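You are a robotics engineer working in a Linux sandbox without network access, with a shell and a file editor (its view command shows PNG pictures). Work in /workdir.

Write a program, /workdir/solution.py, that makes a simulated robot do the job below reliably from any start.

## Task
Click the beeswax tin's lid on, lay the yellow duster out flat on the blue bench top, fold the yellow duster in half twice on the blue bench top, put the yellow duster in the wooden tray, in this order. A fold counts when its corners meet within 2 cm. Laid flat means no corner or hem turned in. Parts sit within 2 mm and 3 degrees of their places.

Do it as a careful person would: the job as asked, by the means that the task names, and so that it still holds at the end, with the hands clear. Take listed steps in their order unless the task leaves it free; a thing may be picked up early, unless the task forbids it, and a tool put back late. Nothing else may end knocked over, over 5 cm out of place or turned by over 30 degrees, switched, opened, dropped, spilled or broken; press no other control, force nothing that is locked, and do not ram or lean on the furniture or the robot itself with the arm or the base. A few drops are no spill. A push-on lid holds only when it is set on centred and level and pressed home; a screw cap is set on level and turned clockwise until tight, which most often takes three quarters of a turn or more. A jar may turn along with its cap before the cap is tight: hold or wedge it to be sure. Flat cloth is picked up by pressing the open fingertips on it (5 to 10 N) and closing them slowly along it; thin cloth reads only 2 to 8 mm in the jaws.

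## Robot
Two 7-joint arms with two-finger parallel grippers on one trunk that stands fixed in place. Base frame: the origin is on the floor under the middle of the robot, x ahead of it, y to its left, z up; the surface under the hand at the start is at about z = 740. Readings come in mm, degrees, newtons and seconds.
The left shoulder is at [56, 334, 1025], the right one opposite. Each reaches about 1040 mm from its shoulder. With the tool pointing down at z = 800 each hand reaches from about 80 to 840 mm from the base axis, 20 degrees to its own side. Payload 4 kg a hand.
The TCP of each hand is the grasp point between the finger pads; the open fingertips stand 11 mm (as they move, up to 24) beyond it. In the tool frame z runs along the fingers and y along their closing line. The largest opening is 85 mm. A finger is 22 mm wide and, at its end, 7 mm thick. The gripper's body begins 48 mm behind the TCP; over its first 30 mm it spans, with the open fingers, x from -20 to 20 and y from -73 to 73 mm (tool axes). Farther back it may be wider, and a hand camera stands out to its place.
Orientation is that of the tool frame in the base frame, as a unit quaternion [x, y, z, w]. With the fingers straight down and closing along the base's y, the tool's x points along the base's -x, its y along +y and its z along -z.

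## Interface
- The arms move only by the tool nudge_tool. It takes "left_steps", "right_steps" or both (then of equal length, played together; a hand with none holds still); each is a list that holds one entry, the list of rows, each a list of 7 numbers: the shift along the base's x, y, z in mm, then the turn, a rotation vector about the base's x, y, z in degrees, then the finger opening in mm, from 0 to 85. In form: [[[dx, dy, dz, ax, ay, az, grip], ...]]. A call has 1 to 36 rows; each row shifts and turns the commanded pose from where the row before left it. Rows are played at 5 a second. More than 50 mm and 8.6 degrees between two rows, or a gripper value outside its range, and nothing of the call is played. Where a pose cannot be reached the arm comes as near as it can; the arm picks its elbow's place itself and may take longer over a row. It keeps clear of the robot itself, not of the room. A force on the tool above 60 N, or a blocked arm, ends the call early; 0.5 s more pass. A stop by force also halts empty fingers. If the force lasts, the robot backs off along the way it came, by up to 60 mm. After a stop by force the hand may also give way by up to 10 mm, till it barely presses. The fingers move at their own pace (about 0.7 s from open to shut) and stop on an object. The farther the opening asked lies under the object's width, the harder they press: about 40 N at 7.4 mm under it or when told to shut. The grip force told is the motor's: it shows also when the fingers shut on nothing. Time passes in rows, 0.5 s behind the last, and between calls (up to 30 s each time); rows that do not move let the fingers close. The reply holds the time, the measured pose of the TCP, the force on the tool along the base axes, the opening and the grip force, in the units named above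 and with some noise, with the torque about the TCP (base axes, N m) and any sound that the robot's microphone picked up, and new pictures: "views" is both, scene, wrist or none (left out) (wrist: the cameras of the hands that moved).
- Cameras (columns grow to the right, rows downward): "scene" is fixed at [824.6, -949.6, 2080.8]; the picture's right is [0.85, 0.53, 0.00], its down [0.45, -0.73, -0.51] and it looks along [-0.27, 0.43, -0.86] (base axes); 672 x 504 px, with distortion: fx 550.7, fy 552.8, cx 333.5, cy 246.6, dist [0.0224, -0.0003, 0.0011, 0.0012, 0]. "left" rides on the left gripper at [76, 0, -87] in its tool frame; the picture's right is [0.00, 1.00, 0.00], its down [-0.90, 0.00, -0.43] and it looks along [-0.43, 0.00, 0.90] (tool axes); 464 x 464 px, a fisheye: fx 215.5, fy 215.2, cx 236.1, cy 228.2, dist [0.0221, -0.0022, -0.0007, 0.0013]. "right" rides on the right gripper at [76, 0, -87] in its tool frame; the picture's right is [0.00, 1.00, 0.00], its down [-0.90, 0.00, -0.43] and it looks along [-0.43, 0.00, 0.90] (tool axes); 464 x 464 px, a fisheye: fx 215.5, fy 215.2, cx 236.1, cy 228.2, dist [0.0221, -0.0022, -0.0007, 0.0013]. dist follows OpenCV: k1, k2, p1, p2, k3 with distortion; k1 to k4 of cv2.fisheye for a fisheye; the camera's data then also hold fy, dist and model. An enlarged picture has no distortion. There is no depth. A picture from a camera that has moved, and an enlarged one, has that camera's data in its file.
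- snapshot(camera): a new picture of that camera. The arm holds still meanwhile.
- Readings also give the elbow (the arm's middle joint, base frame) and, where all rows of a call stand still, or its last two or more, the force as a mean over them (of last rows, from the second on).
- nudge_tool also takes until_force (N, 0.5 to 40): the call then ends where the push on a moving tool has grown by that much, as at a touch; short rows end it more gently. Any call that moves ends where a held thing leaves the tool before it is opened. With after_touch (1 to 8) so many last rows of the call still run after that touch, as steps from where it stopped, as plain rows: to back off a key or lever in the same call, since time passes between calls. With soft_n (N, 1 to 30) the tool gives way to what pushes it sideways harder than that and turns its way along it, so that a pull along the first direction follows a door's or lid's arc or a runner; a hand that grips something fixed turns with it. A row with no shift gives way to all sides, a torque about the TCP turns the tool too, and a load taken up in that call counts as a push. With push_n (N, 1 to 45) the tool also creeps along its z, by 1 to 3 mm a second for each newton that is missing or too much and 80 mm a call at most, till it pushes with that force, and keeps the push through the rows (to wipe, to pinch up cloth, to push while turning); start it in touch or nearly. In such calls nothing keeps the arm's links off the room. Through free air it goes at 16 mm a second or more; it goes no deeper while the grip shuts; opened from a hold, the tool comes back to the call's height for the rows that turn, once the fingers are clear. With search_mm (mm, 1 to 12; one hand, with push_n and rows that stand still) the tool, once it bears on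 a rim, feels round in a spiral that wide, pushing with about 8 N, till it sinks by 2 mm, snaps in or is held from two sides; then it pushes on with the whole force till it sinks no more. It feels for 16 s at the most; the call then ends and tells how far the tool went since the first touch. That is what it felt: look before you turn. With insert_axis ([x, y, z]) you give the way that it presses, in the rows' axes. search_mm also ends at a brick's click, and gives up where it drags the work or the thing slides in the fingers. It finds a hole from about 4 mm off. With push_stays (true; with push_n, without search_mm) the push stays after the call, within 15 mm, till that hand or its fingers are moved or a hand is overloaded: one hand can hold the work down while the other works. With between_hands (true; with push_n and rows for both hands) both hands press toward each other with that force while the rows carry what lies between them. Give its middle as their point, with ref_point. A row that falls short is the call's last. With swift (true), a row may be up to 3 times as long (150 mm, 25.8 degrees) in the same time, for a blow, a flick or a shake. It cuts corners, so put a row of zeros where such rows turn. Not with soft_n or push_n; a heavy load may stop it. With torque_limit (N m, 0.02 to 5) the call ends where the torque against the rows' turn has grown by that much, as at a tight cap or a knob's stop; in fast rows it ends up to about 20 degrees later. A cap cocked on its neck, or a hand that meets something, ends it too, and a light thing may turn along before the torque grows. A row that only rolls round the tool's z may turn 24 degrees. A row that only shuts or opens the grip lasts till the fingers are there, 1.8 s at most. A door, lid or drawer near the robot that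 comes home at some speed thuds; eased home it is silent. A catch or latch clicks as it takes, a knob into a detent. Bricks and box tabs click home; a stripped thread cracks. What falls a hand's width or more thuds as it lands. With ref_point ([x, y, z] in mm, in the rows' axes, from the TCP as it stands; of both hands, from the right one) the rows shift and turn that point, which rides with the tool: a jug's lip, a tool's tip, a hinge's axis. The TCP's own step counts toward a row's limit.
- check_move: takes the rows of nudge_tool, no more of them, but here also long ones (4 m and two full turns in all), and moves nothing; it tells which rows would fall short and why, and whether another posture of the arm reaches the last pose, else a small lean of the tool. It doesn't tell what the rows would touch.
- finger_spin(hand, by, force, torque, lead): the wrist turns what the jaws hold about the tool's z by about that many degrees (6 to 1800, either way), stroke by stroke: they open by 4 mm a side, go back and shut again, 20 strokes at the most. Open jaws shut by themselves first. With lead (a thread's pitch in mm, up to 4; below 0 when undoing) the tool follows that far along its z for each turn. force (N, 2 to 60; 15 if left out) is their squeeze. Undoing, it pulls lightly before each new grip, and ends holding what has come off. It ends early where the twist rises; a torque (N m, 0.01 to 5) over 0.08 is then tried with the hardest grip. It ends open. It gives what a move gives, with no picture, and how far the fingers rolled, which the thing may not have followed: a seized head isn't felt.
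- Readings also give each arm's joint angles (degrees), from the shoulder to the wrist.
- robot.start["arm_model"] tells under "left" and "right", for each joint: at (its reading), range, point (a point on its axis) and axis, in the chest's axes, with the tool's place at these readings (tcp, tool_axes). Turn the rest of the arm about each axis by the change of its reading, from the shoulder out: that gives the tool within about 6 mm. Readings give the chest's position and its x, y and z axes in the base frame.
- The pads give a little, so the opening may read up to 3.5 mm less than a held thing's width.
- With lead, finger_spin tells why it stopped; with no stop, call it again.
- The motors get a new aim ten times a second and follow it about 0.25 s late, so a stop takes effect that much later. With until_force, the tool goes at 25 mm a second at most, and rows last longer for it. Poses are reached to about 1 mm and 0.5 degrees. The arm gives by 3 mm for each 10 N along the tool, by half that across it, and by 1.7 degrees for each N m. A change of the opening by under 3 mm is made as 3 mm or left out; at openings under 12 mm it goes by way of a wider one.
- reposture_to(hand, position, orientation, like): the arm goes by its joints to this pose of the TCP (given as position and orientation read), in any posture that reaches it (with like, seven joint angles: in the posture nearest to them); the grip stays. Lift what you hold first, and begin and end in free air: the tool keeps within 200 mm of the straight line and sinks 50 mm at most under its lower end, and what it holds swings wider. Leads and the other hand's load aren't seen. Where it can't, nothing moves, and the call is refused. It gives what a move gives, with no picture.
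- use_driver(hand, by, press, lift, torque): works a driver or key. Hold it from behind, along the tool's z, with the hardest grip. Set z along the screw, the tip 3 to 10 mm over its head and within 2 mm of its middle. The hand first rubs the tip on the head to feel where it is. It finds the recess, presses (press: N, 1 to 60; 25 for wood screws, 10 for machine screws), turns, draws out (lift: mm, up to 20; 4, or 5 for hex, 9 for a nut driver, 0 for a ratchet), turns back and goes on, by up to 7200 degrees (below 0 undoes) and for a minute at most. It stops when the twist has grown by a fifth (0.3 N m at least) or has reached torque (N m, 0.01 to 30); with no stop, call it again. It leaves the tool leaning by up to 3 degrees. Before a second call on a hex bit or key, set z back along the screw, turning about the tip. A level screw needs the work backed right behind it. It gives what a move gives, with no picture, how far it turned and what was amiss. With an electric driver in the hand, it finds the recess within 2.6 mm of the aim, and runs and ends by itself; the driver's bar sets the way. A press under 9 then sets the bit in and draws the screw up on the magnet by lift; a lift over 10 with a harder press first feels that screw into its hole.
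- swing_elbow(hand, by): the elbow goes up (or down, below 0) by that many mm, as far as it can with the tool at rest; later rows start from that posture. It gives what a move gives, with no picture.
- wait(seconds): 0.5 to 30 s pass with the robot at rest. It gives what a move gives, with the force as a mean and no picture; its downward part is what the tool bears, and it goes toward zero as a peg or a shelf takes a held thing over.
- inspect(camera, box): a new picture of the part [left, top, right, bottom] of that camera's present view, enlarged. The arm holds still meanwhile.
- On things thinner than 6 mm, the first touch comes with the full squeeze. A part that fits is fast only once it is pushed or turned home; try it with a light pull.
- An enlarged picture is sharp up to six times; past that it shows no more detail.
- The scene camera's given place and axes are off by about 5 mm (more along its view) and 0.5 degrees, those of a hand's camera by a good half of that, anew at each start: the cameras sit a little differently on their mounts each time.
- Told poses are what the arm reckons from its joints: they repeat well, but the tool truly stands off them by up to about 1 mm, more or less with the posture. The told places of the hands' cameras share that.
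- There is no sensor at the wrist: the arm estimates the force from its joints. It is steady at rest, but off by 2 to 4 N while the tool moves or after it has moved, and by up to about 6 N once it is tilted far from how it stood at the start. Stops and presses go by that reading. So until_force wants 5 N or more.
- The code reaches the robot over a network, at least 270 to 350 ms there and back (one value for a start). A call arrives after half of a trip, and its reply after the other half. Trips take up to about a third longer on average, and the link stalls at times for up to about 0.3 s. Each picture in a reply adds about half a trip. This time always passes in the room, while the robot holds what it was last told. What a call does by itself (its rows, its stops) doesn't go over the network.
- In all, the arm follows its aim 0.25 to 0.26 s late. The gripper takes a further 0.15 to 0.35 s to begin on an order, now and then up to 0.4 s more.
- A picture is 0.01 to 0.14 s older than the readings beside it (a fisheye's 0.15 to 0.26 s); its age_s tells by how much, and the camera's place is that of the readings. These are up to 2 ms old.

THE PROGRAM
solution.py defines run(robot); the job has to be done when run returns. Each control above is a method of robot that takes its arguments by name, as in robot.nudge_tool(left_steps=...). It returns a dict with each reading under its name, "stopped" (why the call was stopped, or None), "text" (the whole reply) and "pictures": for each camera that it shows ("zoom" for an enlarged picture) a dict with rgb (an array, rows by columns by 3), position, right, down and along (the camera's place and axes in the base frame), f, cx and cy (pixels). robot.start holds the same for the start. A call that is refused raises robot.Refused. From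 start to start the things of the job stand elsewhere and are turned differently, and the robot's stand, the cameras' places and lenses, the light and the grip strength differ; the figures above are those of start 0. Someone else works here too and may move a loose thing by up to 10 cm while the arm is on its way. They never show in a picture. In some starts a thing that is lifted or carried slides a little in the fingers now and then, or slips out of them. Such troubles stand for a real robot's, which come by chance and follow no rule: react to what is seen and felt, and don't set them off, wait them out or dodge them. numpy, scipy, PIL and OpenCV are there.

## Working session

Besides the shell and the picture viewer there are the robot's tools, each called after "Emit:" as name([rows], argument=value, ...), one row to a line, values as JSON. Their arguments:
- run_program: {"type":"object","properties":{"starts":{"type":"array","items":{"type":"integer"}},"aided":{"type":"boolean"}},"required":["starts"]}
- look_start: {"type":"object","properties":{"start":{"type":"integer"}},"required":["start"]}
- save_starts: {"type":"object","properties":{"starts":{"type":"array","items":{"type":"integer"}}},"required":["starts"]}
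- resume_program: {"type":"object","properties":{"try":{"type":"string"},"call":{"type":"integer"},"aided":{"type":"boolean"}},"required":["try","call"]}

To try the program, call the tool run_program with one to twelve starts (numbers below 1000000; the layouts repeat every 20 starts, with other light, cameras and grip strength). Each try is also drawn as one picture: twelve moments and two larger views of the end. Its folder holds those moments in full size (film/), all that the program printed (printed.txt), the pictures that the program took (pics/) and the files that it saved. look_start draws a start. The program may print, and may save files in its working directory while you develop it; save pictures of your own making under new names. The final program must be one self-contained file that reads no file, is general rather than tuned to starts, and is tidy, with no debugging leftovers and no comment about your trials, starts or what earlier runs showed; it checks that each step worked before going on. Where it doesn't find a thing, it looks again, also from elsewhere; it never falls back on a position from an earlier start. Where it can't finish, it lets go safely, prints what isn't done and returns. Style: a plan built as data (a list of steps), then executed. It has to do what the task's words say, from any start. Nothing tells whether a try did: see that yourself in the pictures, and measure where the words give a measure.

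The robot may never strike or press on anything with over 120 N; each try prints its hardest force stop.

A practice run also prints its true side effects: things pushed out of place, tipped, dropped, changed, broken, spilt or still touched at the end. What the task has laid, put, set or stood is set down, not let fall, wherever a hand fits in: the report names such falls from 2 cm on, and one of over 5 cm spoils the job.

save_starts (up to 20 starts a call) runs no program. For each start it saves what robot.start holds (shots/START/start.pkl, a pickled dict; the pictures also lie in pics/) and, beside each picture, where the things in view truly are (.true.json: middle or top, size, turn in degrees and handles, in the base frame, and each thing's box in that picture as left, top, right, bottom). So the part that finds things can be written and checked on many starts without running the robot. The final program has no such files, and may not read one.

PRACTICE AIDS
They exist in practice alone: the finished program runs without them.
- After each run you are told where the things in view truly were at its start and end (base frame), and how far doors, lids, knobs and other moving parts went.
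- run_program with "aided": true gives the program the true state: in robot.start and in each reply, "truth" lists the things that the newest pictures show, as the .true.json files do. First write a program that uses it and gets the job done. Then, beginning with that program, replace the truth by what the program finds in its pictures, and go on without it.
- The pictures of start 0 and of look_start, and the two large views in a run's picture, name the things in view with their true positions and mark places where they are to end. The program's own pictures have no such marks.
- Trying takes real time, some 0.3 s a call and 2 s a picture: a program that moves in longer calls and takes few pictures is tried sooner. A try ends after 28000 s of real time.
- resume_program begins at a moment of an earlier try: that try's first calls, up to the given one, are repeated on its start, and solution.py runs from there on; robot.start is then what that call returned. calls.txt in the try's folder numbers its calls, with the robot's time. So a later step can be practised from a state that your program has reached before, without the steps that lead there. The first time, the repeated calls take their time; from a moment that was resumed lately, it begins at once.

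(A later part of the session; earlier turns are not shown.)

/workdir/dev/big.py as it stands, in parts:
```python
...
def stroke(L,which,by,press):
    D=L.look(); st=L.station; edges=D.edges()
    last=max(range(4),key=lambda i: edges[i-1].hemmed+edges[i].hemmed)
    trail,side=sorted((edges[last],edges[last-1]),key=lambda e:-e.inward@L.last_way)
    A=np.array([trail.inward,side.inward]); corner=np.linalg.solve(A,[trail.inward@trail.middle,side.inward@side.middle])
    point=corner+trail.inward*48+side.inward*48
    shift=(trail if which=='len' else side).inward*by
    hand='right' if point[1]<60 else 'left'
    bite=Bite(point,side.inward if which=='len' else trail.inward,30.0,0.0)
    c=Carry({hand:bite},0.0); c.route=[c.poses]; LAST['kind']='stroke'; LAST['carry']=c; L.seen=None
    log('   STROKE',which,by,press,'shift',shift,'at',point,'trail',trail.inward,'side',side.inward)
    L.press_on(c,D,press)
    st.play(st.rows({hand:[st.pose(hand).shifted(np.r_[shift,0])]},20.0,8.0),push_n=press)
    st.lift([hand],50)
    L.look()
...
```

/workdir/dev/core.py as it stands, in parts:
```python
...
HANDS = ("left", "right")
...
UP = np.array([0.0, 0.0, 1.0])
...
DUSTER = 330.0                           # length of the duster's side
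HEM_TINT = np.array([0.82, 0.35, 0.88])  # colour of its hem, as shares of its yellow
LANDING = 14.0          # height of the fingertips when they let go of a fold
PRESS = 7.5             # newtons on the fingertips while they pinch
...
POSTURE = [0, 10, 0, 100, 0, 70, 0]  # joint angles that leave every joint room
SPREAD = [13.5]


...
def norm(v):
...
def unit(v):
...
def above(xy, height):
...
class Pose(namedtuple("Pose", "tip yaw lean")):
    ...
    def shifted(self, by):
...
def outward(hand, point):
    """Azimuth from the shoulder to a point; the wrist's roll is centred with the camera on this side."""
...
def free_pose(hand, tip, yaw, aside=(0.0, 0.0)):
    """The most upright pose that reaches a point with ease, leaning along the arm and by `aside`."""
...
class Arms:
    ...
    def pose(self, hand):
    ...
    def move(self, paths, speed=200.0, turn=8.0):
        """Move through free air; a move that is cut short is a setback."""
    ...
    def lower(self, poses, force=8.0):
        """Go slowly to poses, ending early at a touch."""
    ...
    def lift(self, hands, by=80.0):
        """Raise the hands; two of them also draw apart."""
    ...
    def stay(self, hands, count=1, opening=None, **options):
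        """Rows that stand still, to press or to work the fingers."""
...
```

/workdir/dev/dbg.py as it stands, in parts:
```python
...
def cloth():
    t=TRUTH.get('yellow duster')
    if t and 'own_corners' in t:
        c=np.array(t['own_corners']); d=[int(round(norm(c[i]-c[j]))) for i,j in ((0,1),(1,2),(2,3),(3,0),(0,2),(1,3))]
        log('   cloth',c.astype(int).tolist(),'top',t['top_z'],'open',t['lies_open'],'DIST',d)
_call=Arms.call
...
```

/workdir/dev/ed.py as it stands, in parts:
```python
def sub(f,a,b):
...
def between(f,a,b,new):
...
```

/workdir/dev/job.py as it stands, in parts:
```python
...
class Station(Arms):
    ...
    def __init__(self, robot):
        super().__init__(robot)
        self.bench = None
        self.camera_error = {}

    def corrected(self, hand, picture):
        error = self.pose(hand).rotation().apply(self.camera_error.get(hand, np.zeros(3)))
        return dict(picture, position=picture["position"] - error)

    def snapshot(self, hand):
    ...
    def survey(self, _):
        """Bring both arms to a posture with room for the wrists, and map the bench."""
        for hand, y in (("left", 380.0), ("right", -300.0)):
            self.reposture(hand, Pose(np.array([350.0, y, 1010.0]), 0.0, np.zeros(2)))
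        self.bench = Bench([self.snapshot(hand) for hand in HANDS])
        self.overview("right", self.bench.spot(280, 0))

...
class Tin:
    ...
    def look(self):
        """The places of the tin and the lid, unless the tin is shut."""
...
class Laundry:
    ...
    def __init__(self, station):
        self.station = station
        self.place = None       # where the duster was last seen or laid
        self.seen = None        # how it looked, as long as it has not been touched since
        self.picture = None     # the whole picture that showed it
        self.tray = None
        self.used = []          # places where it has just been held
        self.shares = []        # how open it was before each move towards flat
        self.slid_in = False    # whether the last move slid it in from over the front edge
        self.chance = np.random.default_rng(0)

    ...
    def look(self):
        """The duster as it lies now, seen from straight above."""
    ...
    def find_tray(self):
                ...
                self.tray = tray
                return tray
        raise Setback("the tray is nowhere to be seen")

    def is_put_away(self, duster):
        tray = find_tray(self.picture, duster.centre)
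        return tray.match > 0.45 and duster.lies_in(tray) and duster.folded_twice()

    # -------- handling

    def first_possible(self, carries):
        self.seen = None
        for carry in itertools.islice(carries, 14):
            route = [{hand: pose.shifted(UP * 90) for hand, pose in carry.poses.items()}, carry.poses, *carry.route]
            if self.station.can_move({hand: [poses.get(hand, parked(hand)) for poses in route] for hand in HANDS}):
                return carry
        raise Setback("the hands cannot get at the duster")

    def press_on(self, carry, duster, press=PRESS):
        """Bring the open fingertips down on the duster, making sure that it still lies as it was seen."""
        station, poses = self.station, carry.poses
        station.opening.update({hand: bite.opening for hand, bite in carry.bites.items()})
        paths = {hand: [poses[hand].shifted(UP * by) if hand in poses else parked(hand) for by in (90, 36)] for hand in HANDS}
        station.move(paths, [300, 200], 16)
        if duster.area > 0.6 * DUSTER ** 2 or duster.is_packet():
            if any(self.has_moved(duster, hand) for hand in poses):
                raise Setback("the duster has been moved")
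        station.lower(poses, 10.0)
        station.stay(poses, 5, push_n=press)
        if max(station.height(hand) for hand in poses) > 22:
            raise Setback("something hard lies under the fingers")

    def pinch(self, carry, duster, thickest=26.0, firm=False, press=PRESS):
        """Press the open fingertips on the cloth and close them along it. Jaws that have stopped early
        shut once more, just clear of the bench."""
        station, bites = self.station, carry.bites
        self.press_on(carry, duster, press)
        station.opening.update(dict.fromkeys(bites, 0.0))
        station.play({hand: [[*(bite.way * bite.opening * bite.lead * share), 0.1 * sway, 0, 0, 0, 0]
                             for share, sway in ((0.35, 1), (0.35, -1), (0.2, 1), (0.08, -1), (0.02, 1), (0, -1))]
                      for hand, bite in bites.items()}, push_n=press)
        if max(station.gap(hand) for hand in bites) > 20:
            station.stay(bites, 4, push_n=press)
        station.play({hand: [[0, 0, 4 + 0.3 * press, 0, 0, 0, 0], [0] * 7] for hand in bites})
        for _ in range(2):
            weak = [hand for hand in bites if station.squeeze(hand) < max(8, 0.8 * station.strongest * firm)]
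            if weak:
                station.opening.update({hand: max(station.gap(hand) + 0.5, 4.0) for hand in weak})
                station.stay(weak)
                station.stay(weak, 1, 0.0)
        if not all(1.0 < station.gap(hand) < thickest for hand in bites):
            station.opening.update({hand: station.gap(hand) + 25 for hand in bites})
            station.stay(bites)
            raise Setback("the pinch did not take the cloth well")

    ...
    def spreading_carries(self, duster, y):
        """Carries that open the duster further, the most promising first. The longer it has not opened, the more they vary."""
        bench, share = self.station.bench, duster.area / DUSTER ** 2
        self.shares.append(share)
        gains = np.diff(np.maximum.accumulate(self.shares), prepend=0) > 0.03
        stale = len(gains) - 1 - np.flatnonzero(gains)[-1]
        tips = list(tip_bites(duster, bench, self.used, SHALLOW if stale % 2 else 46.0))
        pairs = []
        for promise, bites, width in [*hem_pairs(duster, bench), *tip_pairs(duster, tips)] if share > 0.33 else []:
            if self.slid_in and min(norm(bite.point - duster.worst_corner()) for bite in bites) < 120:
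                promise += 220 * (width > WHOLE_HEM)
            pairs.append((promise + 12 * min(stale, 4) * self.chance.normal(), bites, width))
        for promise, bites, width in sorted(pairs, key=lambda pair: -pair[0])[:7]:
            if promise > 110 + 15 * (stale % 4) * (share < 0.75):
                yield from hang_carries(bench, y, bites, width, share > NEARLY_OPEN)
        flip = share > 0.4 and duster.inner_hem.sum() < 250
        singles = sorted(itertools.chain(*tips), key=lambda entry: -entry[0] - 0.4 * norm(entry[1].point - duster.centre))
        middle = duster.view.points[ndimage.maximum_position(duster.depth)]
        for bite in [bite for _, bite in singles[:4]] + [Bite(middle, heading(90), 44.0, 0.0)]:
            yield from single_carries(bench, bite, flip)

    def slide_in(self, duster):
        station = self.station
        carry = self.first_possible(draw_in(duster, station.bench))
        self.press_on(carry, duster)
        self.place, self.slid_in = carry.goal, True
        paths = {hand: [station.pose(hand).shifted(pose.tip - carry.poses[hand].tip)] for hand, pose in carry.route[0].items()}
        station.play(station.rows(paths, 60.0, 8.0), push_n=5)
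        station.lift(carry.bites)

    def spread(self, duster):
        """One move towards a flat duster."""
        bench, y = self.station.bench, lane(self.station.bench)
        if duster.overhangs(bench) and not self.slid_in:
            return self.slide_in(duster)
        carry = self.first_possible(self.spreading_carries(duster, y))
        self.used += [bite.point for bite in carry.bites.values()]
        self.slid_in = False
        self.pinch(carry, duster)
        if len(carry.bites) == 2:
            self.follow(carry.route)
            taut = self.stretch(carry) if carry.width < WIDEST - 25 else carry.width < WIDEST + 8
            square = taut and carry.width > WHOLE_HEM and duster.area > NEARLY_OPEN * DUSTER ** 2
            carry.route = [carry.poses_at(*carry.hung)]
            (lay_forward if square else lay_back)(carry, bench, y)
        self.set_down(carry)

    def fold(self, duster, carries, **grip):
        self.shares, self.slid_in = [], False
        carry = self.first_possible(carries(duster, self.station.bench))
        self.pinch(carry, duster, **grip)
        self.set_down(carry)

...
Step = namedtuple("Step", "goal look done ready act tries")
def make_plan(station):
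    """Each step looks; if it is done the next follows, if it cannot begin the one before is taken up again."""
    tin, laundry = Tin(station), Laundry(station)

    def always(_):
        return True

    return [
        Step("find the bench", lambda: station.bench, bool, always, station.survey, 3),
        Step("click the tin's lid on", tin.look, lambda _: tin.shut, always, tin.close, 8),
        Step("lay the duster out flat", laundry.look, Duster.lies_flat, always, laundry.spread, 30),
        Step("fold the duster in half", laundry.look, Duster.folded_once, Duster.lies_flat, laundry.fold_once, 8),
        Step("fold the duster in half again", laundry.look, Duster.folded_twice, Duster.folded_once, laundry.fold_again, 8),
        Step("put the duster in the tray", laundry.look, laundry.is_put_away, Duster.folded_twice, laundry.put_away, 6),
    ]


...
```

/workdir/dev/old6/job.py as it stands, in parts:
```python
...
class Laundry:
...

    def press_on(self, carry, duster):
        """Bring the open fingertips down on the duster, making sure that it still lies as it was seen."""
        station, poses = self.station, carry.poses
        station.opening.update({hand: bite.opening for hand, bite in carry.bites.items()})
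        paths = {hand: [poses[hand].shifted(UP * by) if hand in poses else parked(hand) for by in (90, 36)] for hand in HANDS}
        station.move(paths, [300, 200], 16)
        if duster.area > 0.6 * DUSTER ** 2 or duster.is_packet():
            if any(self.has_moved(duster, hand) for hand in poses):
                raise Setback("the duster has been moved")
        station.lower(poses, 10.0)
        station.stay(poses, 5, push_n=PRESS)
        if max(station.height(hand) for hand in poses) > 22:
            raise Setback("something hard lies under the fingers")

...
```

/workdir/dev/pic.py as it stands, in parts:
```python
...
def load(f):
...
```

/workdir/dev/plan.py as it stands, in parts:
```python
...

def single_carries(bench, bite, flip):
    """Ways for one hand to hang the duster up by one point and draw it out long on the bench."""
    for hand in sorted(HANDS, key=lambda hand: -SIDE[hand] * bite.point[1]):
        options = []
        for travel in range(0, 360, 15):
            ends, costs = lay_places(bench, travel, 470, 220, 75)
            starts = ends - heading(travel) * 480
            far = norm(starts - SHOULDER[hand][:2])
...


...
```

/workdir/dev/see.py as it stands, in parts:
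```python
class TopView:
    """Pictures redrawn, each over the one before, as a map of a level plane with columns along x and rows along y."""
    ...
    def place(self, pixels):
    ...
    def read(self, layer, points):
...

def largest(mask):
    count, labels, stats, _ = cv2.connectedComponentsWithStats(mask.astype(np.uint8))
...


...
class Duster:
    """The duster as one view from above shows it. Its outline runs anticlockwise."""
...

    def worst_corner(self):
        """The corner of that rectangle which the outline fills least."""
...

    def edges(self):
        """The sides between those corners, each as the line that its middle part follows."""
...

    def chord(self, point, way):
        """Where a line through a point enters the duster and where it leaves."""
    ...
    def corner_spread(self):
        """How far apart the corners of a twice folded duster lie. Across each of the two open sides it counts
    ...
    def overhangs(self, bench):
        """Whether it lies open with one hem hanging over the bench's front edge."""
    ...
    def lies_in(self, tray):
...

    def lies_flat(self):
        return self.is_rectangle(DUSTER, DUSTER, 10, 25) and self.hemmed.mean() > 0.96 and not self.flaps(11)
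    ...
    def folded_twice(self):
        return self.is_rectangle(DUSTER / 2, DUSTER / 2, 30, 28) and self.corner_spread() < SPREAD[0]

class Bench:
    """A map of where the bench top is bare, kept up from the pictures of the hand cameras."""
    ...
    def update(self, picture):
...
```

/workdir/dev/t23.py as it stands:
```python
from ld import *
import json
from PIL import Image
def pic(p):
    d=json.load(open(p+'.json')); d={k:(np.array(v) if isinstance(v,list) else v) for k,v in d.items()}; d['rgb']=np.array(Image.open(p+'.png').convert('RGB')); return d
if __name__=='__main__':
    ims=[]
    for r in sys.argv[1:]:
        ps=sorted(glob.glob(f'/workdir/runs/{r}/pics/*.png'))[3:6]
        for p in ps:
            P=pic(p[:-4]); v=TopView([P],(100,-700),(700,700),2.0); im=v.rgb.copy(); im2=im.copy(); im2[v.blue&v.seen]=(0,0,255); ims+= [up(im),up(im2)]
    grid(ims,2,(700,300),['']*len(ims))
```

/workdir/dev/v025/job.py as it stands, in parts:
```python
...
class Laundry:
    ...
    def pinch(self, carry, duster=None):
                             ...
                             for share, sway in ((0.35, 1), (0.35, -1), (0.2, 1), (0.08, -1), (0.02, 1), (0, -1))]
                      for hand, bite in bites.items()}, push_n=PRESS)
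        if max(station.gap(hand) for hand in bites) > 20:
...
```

View /workdir/dev/s.png

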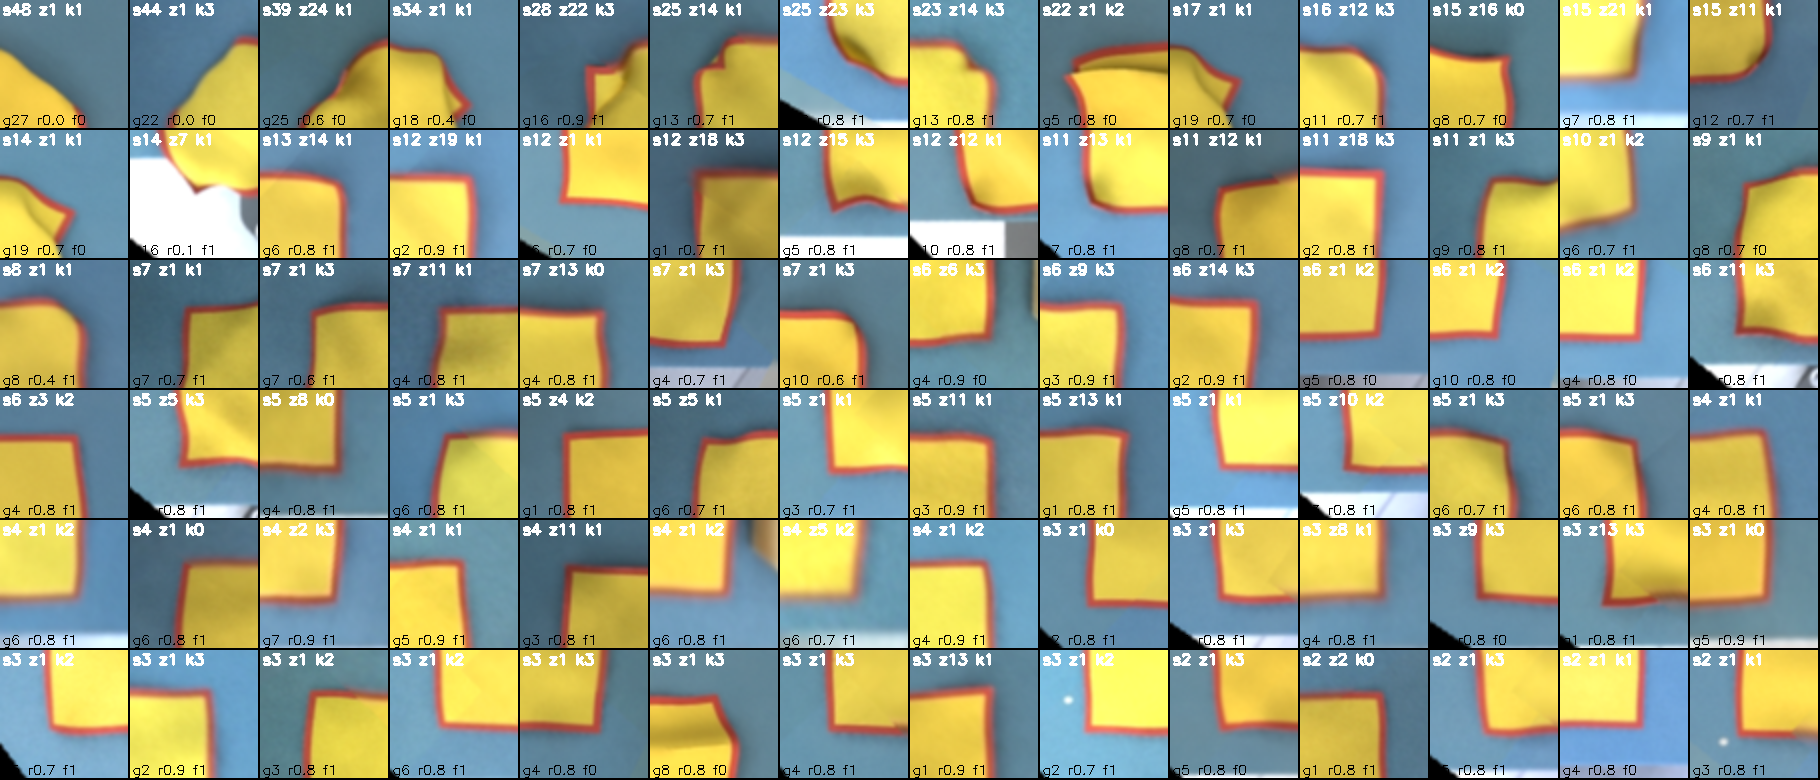

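```bash
cd /workdir/dev; python3 st.py '046_start54' '046_start52' '046_start57' '046_start58' '046_start62' | grep -A3 -B1 fold_again | grep -v '^--' | cut -c1-200; cat t15.py
```

```text
start54 006 look   [434. -67. 743.] [0,168,1] [0,168,-2] [0,-168,0] [0,-167,1] [3,336,1,335,336,335]
   CARRY fold_again turn -90 width 0 left bite [468.1 -65.5] az 90 yaw -0 lean [32.  -0.1] -> [565.   32.9 759.7] yaw -90; right bite [576.1 -65.8] az 90 yaw -0 lean [ 0. -0.] -> [565. -79. 754.] yaw 
start54 006 pinch  [442. -62. 743.] [4,132,1] [6,140,-2] [-4,-136,0] [-4,-136,1] [8,276,1,268,269,275]
start54 006 landed [429.  58. 745.] [13,6,-4] [-19,-22,2] [3,8,0] [3,8,1] [44,37,1,11,11,38]
start54 007 look   [429.  58. 745.] [13,6,-4] [-19,-22,2] [3,8,0] [3,8,1] [44,37,1,11,11,38]
start54 012 look   [441. -62. 744.] [1,172,-3] [-4,160,-2] [6,-166,9] [-4,-166,-3] [12,327,16,337,338,326]
   CARRY fold_again turn -90 width 0 left bite [471.7 -63.5] az 90 yaw -0 lean [32.  -0.1] -> [565.   24.9 759.7] yaw -90; right bite [563.6 -63.9] az 90 yaw -0 lean [ 0. -0.] -> [565. -71. 754.] yaw 
start54 012 pinch  [446. -61. 744.] [5,142,-2] [-1,127,-2] [0,-134,6] [-4,-134,-2] [16,261,10,276,276,261]
start54 012 landed [430.  49. 744.] [-15,-14,-3] [9,2,-2] [4,7,9] [2,5,-3] [29,13,12,25,31,8]
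start54 013 look   [430.  49. 744.] [-15,-14,-3] [9,2,-2] [3,7,9] [2,5,-3] [29,13,12,25,30,8]
start52 011 look   [383. -37. 742.] [0,170,-1] [0,163,1] [1,-166,1] [0,-168,-1] [7,329,3,338,336,331]
   CARRY fold_again turn -90 width 0 left bite [420.3 -40.1] az 90 yaw -0 lean [30.  -0.2] -> [513.   56.4 759.7] yaw -90; right bite [525.3 -40.6] az 90 yaw -0 lean [ 0. -0.] -> [513.  -52.5 754. ] y
start52 011 pinch  [381. -36. 742.] [3,132,0] [3,124,2] [-7,-122,0] [2,-134,0] [7,246,16,266,253,259]
start52 011 landed [388.  97. 742.] [2,5,0] [8,2,-1] [-4,-2,2] [-6,-4,0] [6,12,4,13,9,15]
start52 012 look   [391.  99. 743.] [0,3,-1] [5,0,-2] [2,0,3] [-7,-4,0] [6,6,10,10,5,13]
start57 007 look   [348. -41. 743.] [1,168,1] [2,-166,-2] [-1,-169,-1] [-1,166,2] [334,4,335,3,337,332]
   CARRY fold_again turn -90 width 0 left bite [384.5 -41.4] az 90 yaw -0 lean [30.  -0.1] -> [457.   56.9 759.7] yaw -90; right bite [490.5 -41.9] az 90 yaw -0 lean [ 0. -0.] -> [457. -53. 754.] yaw 
start57 007 pinch  [350. -42. 743.] [0,131,1] [2,-129,-2] [0,-132,0] [-2,129,2] [260,5,261,2,263,258]
start57 007 landed [326.  90. 742.] [-2,-2,-1] [-1,-2,1] [-3,3,2] [7,1,-1] [2,5,11,9,6,9]
start57 008 look   [326.  90. 742.] [-3,-2,-1] [-1,-2,1] [-3,2,2] [7,2,-1] [3,5,10,11,6,9]
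start58 007 look   [ 352. -164.  746.] [4,-170,-5] [0,167,1] [-2,169,4] [-2,-165,1] [337,4,334,10,339,332]
   CARRY fold_again turn -90 width 0 left bite [ 385.4 -164.2] az 90 yaw -0 lean [30. -0.] -> [465.  -69.1 759.7] yaw -90; right bite [ 489.4 -164.3] az 90 yaw -0 lean [ 0. -0.] -> [ 465. -177.  754.]
start58 007 pinch  [ 354. -164.  746.] [4,-135,-4] [-2,130,0] [-4,132,4] [0,-127,0] [265,4,259,10,267,257]
start58 007 landed [341. -30. 745.] [-7,-2,1] [-4,-5,-4] [7,4,-4] [3,2,6] [7,14,11,12,16,14]
start58 008 look   [339. -31. 745.] [-6,-2,1] [-3,-4,-4] [7,5,-4] [3,2,6] [6,13,11,11,16,13]
start62 010 look   [ 433. -122.  748.] [-3,-167,-7] [-3,-165,-3] [5,166,10] [2,166,0] [4,331,10,333,334,331]
   CARRY fold_again turn -90 width 0 left bite [ 466.3 -118.8] az 90 yaw -0 lean [32.  -0.1] -> [561.    6.9 759.7] yaw -90; right bite [ 572.3 -119.2] az 90 yaw -0 lean [ 0. -0.] -> [ 561. -103.  754
start62 010 pinch  [ 433. -119.  748.] [-4,-127,-7] [-3,-123,-3] [5,125,10] [1,125,0] [6,248,11,252,253,248]
start62 010 landed [435.  40. 743.] [-8,4,-2] [-7,4,4] [8,-1,-2] [6,-7,-1] [6,17,6,18,17,18]
start62 011 look   [433.  40. 743.] [-8,4,-2] [-7,4,5] [8,-2,-2] [6,-8,-1] [7,18,6,18,17,19]
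import pickle,glob,cv2,numpy as np
ims=[]
for n in (41,42,43,44,45,46,47,49,50,51):
    f=sorted(glob.glob(f'/workdir/runs/045_start{n}/x*_wrist.pk'))[0]
    pics,poses,T=pickle.load(open(f,'rb'))
    row=[]
    for h in ('left','right'):
        im=pics[h]['rgb'][100:400,82:382].copy()
        cv2.putText(im,f'{n} {h} lean {np.hypot(*poses[h][2]):.0f}',(4,16),0,0.5,(0,255,0),1)
        row.append(im)
    ims.append(np.hstack(row))
rows=[np.hstack(ims[i:i+3]+[np.zeros_like(ims[0])]*(3-len(ims[i:i+3]))) for i in range(0,10,3)]
cv2.imwrite('s.png',np.vstack(rows)[...,::-1])
```

```bash
cd /workdir/dev; mkdir -p old8; cp core.py see.py plan.py job.py dbg.py big.py old8/; cat ed.py; cat > e4.py <<'EOF'
from ed import *
sub('core.py','''HEM_TINT = np''','''BENCH_TINT = np.array([0.73, 1.0, 1.12])  # colour of the bench top, as shares of its green
HEM_TINT = np''')
sub('core.py','''colour of its hem, as shares of its yellow''','''colour of the duster's hem, as shares of its yellow''')
sub('core.py','''SPREAD = [13.5]
''','''SPREAD_ON_BENCH, SPREAD_IN_TRAY = 13.5, 17.0  # how far apart the corners may seem; on the bench the lowest is hidden
PATIENCE = 1800.0       # seconds after which an untidy fold is no longer made afresh
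''')
sub('see.py','''def largest(mask):''','''def white_balance(picture):
    """The gains that give the bench top, the bluest large thing ahead of the hand, its own colour."""
    view = TopView([picture], (450, -500), (800, 500), 6.0)
    colours = view.rgb[view.seen] + 1.0
    blueness = colours[:, 2] / colours[:, 0]
    gains = BENCH_TINT / np.median(colours[blueness >= np.percentile(blueness, 40)], axis=0)
    return gains / gains[:2].min()


def largest(mask):''')
between('see.py','    def worst_corner(self):','    def edges(self):','')
sub('see.py','''    def chord(self, point, way):''','''    def full_corners(self):
        """Where those lines meet, which is where the corners would be if they lay out flat."""
        edges = self.edges()
        return np.array([np.linalg.lstsq([a.inward, b.inward], [a.inward @ a.middle, b.inward @ b.middle], rcond=None)[0]
                         for a, b in zip(edges, edges[1:] + edges[:1])])

    def worst_corner(self):
        """By how much the cloth falls short of such a place at most, and that place."""
        return max(((norm(self.outline - corner).min(), corner) for corner in self.full_corners()), key=lambda entry: entry[0])

    def chord(self, point, way):''')
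sub('see.py','''    def lies_flat(self):''','''    def lies_open(self):''')
sub('see.py',''' and self.corner_spread() < SPREAD[0]''','')
sub('plan.py','''def single_carries(''','''def corner_strokes(duster):
    """For each diagonal, the poses in which both hands come down, skim outwards to its corners and press them."""
    corners = duster.full_corners()
    for pair in (corners[0::2], corners[1::2]):
        stroke = []
        for inset, height in ((60, 110), (60, 35), (60, 6), (11, 6), (10, -2)):
            tips = (above(end + unit(duster.centre - end) * inset, height) for end in sorted(pair, key=lambda end: -end[1]))
            poses = {hand: free_pose(hand, tip, outward(hand, tip)) for hand, tip in zip(HANDS, tips)}
            stroke.append({hand: pose.shifted(UP * 0.19 * norm(pose.lean)) for hand, pose in poses.items()})
        yield stroke


def single_carries(''')
j='job.py'
sub(j,'''        self.camera_error = {}
''','''        self.camera_error = {}
        self.gains = {hand: np.ones(3) for hand in HANDS}
''')
sub(j,'''        return dict(picture, position=picture["position"] - error)''','''        rgb = np.clip(picture["rgb"] * self.gains[hand], 0, 255).astype(np.uint8)
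        return dict(picture, rgb=rgb, position=picture["position"] - error)''')
sub(j,'''0.0, np.zeros(2)))
        self.bench = Bench(''','''0.0, np.zeros(2)))
            self.gains[hand] *= white_balance(self.snapshot(hand))
        self.bench = Bench(''')
sub(j,'''        self.slid_in = False    # whether the last move slid it in from over the front edge
''','''        self.last = None        # "slid in" or "smoothed", if that was the last move
''')
between(j,'    def is_put_away(self','    # -------- handling','''    def is_flat(self, duster):
        return self.last == "smoothed" and duster.lies_open() and duster.worst_corner()[0] < 9

    def is_folded(self, duster, spread=SPREAD_ON_BENCH):
        return duster.folded_twice() and (duster.corner_spread() < spread or self.station.state["time"] > PATIENCE)

    def is_put_away(self, duster):
        tray = find_tray(self.picture, duster.centre)
        return tray.match > 0.45 and duster.lies_in(tray) and self.is_folded(duster, SPREAD_IN_TRAY)

''')
sub(j,'''def press_on(self, carry, duster, press=PRESS):''','''def press_on(self, carry, duster):''')
sub(j,'''firm=False, press=PRESS):''','''firm=False):''')
sub(j,'''self.press_on(carry, duster, press)''','''self.press_on(carry, duster)''')
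s=open(j).read().replace('push_n=press','push_n=PRESS').replace('4 + 0.3 * press','4 + 0.3 * PRESS'); open(j,'w').write(s)
sub(j,'''        pairs = []
''','''        dog_eared = self.last and duster.hemmed.mean() > 0.92 and stale % 3 < 2
        pairs = []
''')
sub(j,'''if self.slid_in and min(norm(bite.point - duster.worst_corner()) for''','''if dog_eared and min(norm(bite.point - duster.worst_corner()[1]) for''')
sub(j,'''self.place, self.slid_in = carry.goal, True''','''self.place, self.last = carry.goal, "slid in"''')
sub(j,'''    def spread(self, duster):''','''    def smooth(self, duster):
        """Lay down any corner that stands up, which does not show from above."""
        station = self.station
        self.seen, self.last = None, "smoothed"
        station.opening.update(dict.fromkeys(HANDS, 14.0))
        for high, low, *skim in corner_strokes(duster):
            station.move({hand: [high[hand], low[hand]] for hand in HANDS}, [300, 200], 16)
            for poses in skim:
                station.lower(poses)
            station.stay(HANDS, 3, push_n=PRESS)
            station.lift(HANDS)

    def spread(self, duster):''')
sub(j,'''        if duster.overhangs(bench) and not self.slid_in:
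            return self.slide_in(duster)
''','''        if duster.overhangs(bench) and self.last != "slid in":
            return self.slide_in(duster)
        if duster.lies_open() and self.last != "smoothed":
            return self.smooth(duster)
''')
sub(j,'''        self.slid_in = False
''','''        self.last = None
''')
sub(j,'''self.shares, self.slid_in = [], False''','''self.shares, self.last = [], None''')
between(j,'        Step("lay the duster out flat"','    ]\n\n\ndef run','''        Step("lay the duster out flat", laundry.look, laundry.is_flat, always, laundry.spread, 64),
        Step("fold the duster in half", laundry.look, Duster.folded_once, laundry.is_flat, laundry.fold_once, 12),
        Step("fold the duster in half again", laundry.look, laundry.is_folded, Duster.folded_once, laundry.fold_again, 12),
        Step("put the duster in the tray", laundry.look, laundry.is_put_away, laundry.is_folded, laundry.put_away, 10),
''')
for f in ('dbg.py','draw.py'):
    s=open(f).read().replace('lies_flat','lies_open'); open(f,'w').write(s)
EOF
python3 e4.py; grep -n "slid_in\|lies_flat\|SPREAD\[" core.py see.py plan.py job.py dbg.py draw.py; ./mk.sh core.py see.py plan.py job.py draw.py; cat > t27.py <<'EOF'
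from t23 import *
np.set_printoptions(precision=2)
done=set(); out=[]
for d in sorted(glob.glob('/workdir/runs/04[2-9]_start*')):
    n=d.split('start')[-1]
    if n in done: continue
    done.add(n); ps=sorted(glob.glob(d+'/pics/*.png')); P=[]; G=[]
    for h in HANDS:
        p=pic([p for p in ps if p.endswith(h+'.png')][1][:-4]); g=white_balance(p); G.append(g); p['rgb']=np.clip(p['rgb']*g,0,255).astype(np.uint8); P.append(p)
    B=Bench(P); _,_,T=pickle.load(open(sorted(glob.glob(d+'/x*look.pkl'))[0],'rb')); t=T['blue bench top']['top']
    print(n,G[0],G[1],'f%.0f'%(B.front-t[0]+290),np.round(B.ends-t[1]-[-590,590]))
EOF
python3 t27.py
```

```text
def sub(f,a,b):
    s=open(f).read(); assert s.count(a)==1,(f,a,s.count(a)); open(f,'w').write(s.replace(a,b))
def between(f,a,b,new):
    s=open(f).read(); i=s.index(a); j=s.index(b,i) if b else len(s); open(f,'w').write(s[:i]+new+s[j:])
0 [1.   1.01 1.04] [1.   1.   1.04] f-8 [-6.  6.]
1 [1.   1.01 1.04] [1.   1.03 1.1 ] f-8 [-8.  8.]
10 [1.03 1.   0.95] [1.02 1.   0.97] f-6 [-14.   6.]
11 [1.   1.02 1.02] [1.04 1.   0.98] f-8 [ 0. 12.]
13 [1.   1.02 1.06] [1.   1.04 1.06] f-8 [4. 8.]
14 [1.01 1.   0.99] [1.08 1.   1.01] f-10 [-18.  10.]
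18 [1.06 1.   0.95] [1.03 1.   0.97] f-6 [-2. 10.]
19 [1.01 1.   1.02] [1.   1.05 1.09] f-12 [-8. 10.]
2 [1.02 1.   1.  ] [1.08 1.   0.96] f-6 [-6. 10.]
3 [1.05 1.   0.95] [1.03 1.   0.96] f-10 [-4. 12.]
4 [1.   1.02 1.05] [1.   1.01 1.02] f-12 [-6. 10.]
8 [1.   1.06 1.14] [1.   1.   1.05] f-12 [-8.  8.]
12 [1.02 1.   0.97] [1.01 1.   0.95] f-8 [-2.  6.]
16 [1.01 1.   0.99] [1.   1.01 1.02] f-6 [-8.  4.]
17 [1.   1.02 1.01] [1.03 1.   0.96] f-6 [0. 4.]
5 [1.01 1.   0.97] [1.01 1.   0.98] f-4 [-10.  14.]
6 [1.02 1.   1.  ] [1.   1.08 1.31] f-206 [-124.    4.]
9 [1.04 1.   1.  ] [1.01 1.   1.01] f-12 [-2.  6.]
23 [1.04 1.   1.  ] [1.03 1.   0.99] f-6 [-12.   4.]
24 [1.01 1.   1.02] [1.   1.   1.02] f-8 [-10.   6.]
25 [1.02 1.   1.  ] [1.   1.02 1.07] f-8 [-10.   2.]
26 [1.   1.   0.99] [1.   1.12 1.34] f-202 [-120.    4.]
27 [1.   1.   1.02] [1.   1.01 1.02] f-4 [-4.  4.]
28 [1.05 1.   0.97] [1.01 1.   0.98] f-8 [-4.  8.]
30 [1.01 1.   1.03] [1.   1.07 1.16] f-10 [ 2. 10.]
31 [1. 1. 1.] [1.06 1.   0.95] f-4 [-4.  4.]
33 [1.04 1.   0.97] [1.   1.   0.95] f-8 [0. 8.]
34 [1.   1.   1.01] [1.   1.04 1.11] f-10 [-6.  6.]
35 [1.   1.09 1.17] [1.   1.05 1.1 ] f-14 [-8. 12.]
38 [1.   1.01 0.98] [1.   1.01 0.99] f-6 [58. 10.]
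40 [1. 1. 1.] [1.   1.03 1.05] f-4 [-6. 10.]
41 [1.   1.   0.98] [1.   1.05 1.16] f-149 [-12.   8.]
42 [1.03 1.   1.01] [1.03 1.   1.01] f-10 [-10.   6.]
43 [1.   1.03 1.06] [1.   1.01 1.01] f-6 [-4.  4.]
44 [1.   1.03 1.02] [1.   1.05 1.05] f-8 [-2.  6.]
45 [1.   1.02 1.03] [1.   1.01 1.09] f-8 [-2.  2.]
46 [1.   1.05 1.15] [1.   1.06 1.22] f-194 [-64.   8.]
47 [1.   1.03 1.05] [1.   1.05 1.09] f-8 [8. 8.]
48 [1.   1.04 1.05] [1.04 1.   0.96] f-12 [-12.   8.]
49 [1.   1.04 1.1 ] [1.01 1.   1.04] f-12 [-8. 10.]
50 [1.01 1.   1.01] [1.   1.11 1.19] f-6 [-2. 10.]
51 [1.05 1.   0.97] [1. 1. 1.] f-8 [0. 8.]
52 [1.02 1.   0.94] [1.02 1.   1.01] f-8 [-6.  6.]
53 [1.   1.   0.97] [1.   1.07 1.09] f-12 [4. 4.]
54 [1.   1.   1.01] [1.   1.02 1.11] f-6 [-14.  10.]
55 [1.   1.02 1.06] [1.   1.05 1.09] f-10 [-8.  8.]
56 [1.   1.   1.02] [1.   1.03 1.11] f-10 [-8.  4.]
57 [1.   1.   1.03] [1.01 1.   1.01] f-14 [-4. 12.]
58 [1.01 1.   1.01] [1. 1. 1.] f-6 [-2.  2.]
59 [1.   1.04 1.  ] [1.   1.   0.97] f-8 [-6.  6.]
60 [1.05 1.   0.96] [1.27 1.   0.88] f-47 [-6.  6.]
61 [1.01 1.   1.02] [1.   1.02 1.09] f-8 [0. 4.]
62 [1.01 1.   1.02] [1.   1.05 1.1 ] f-10 [-6. 10.]
63 [1.   1.03 1.04] [1.01 1.   0.99] f-10 [-12.  12.]
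```

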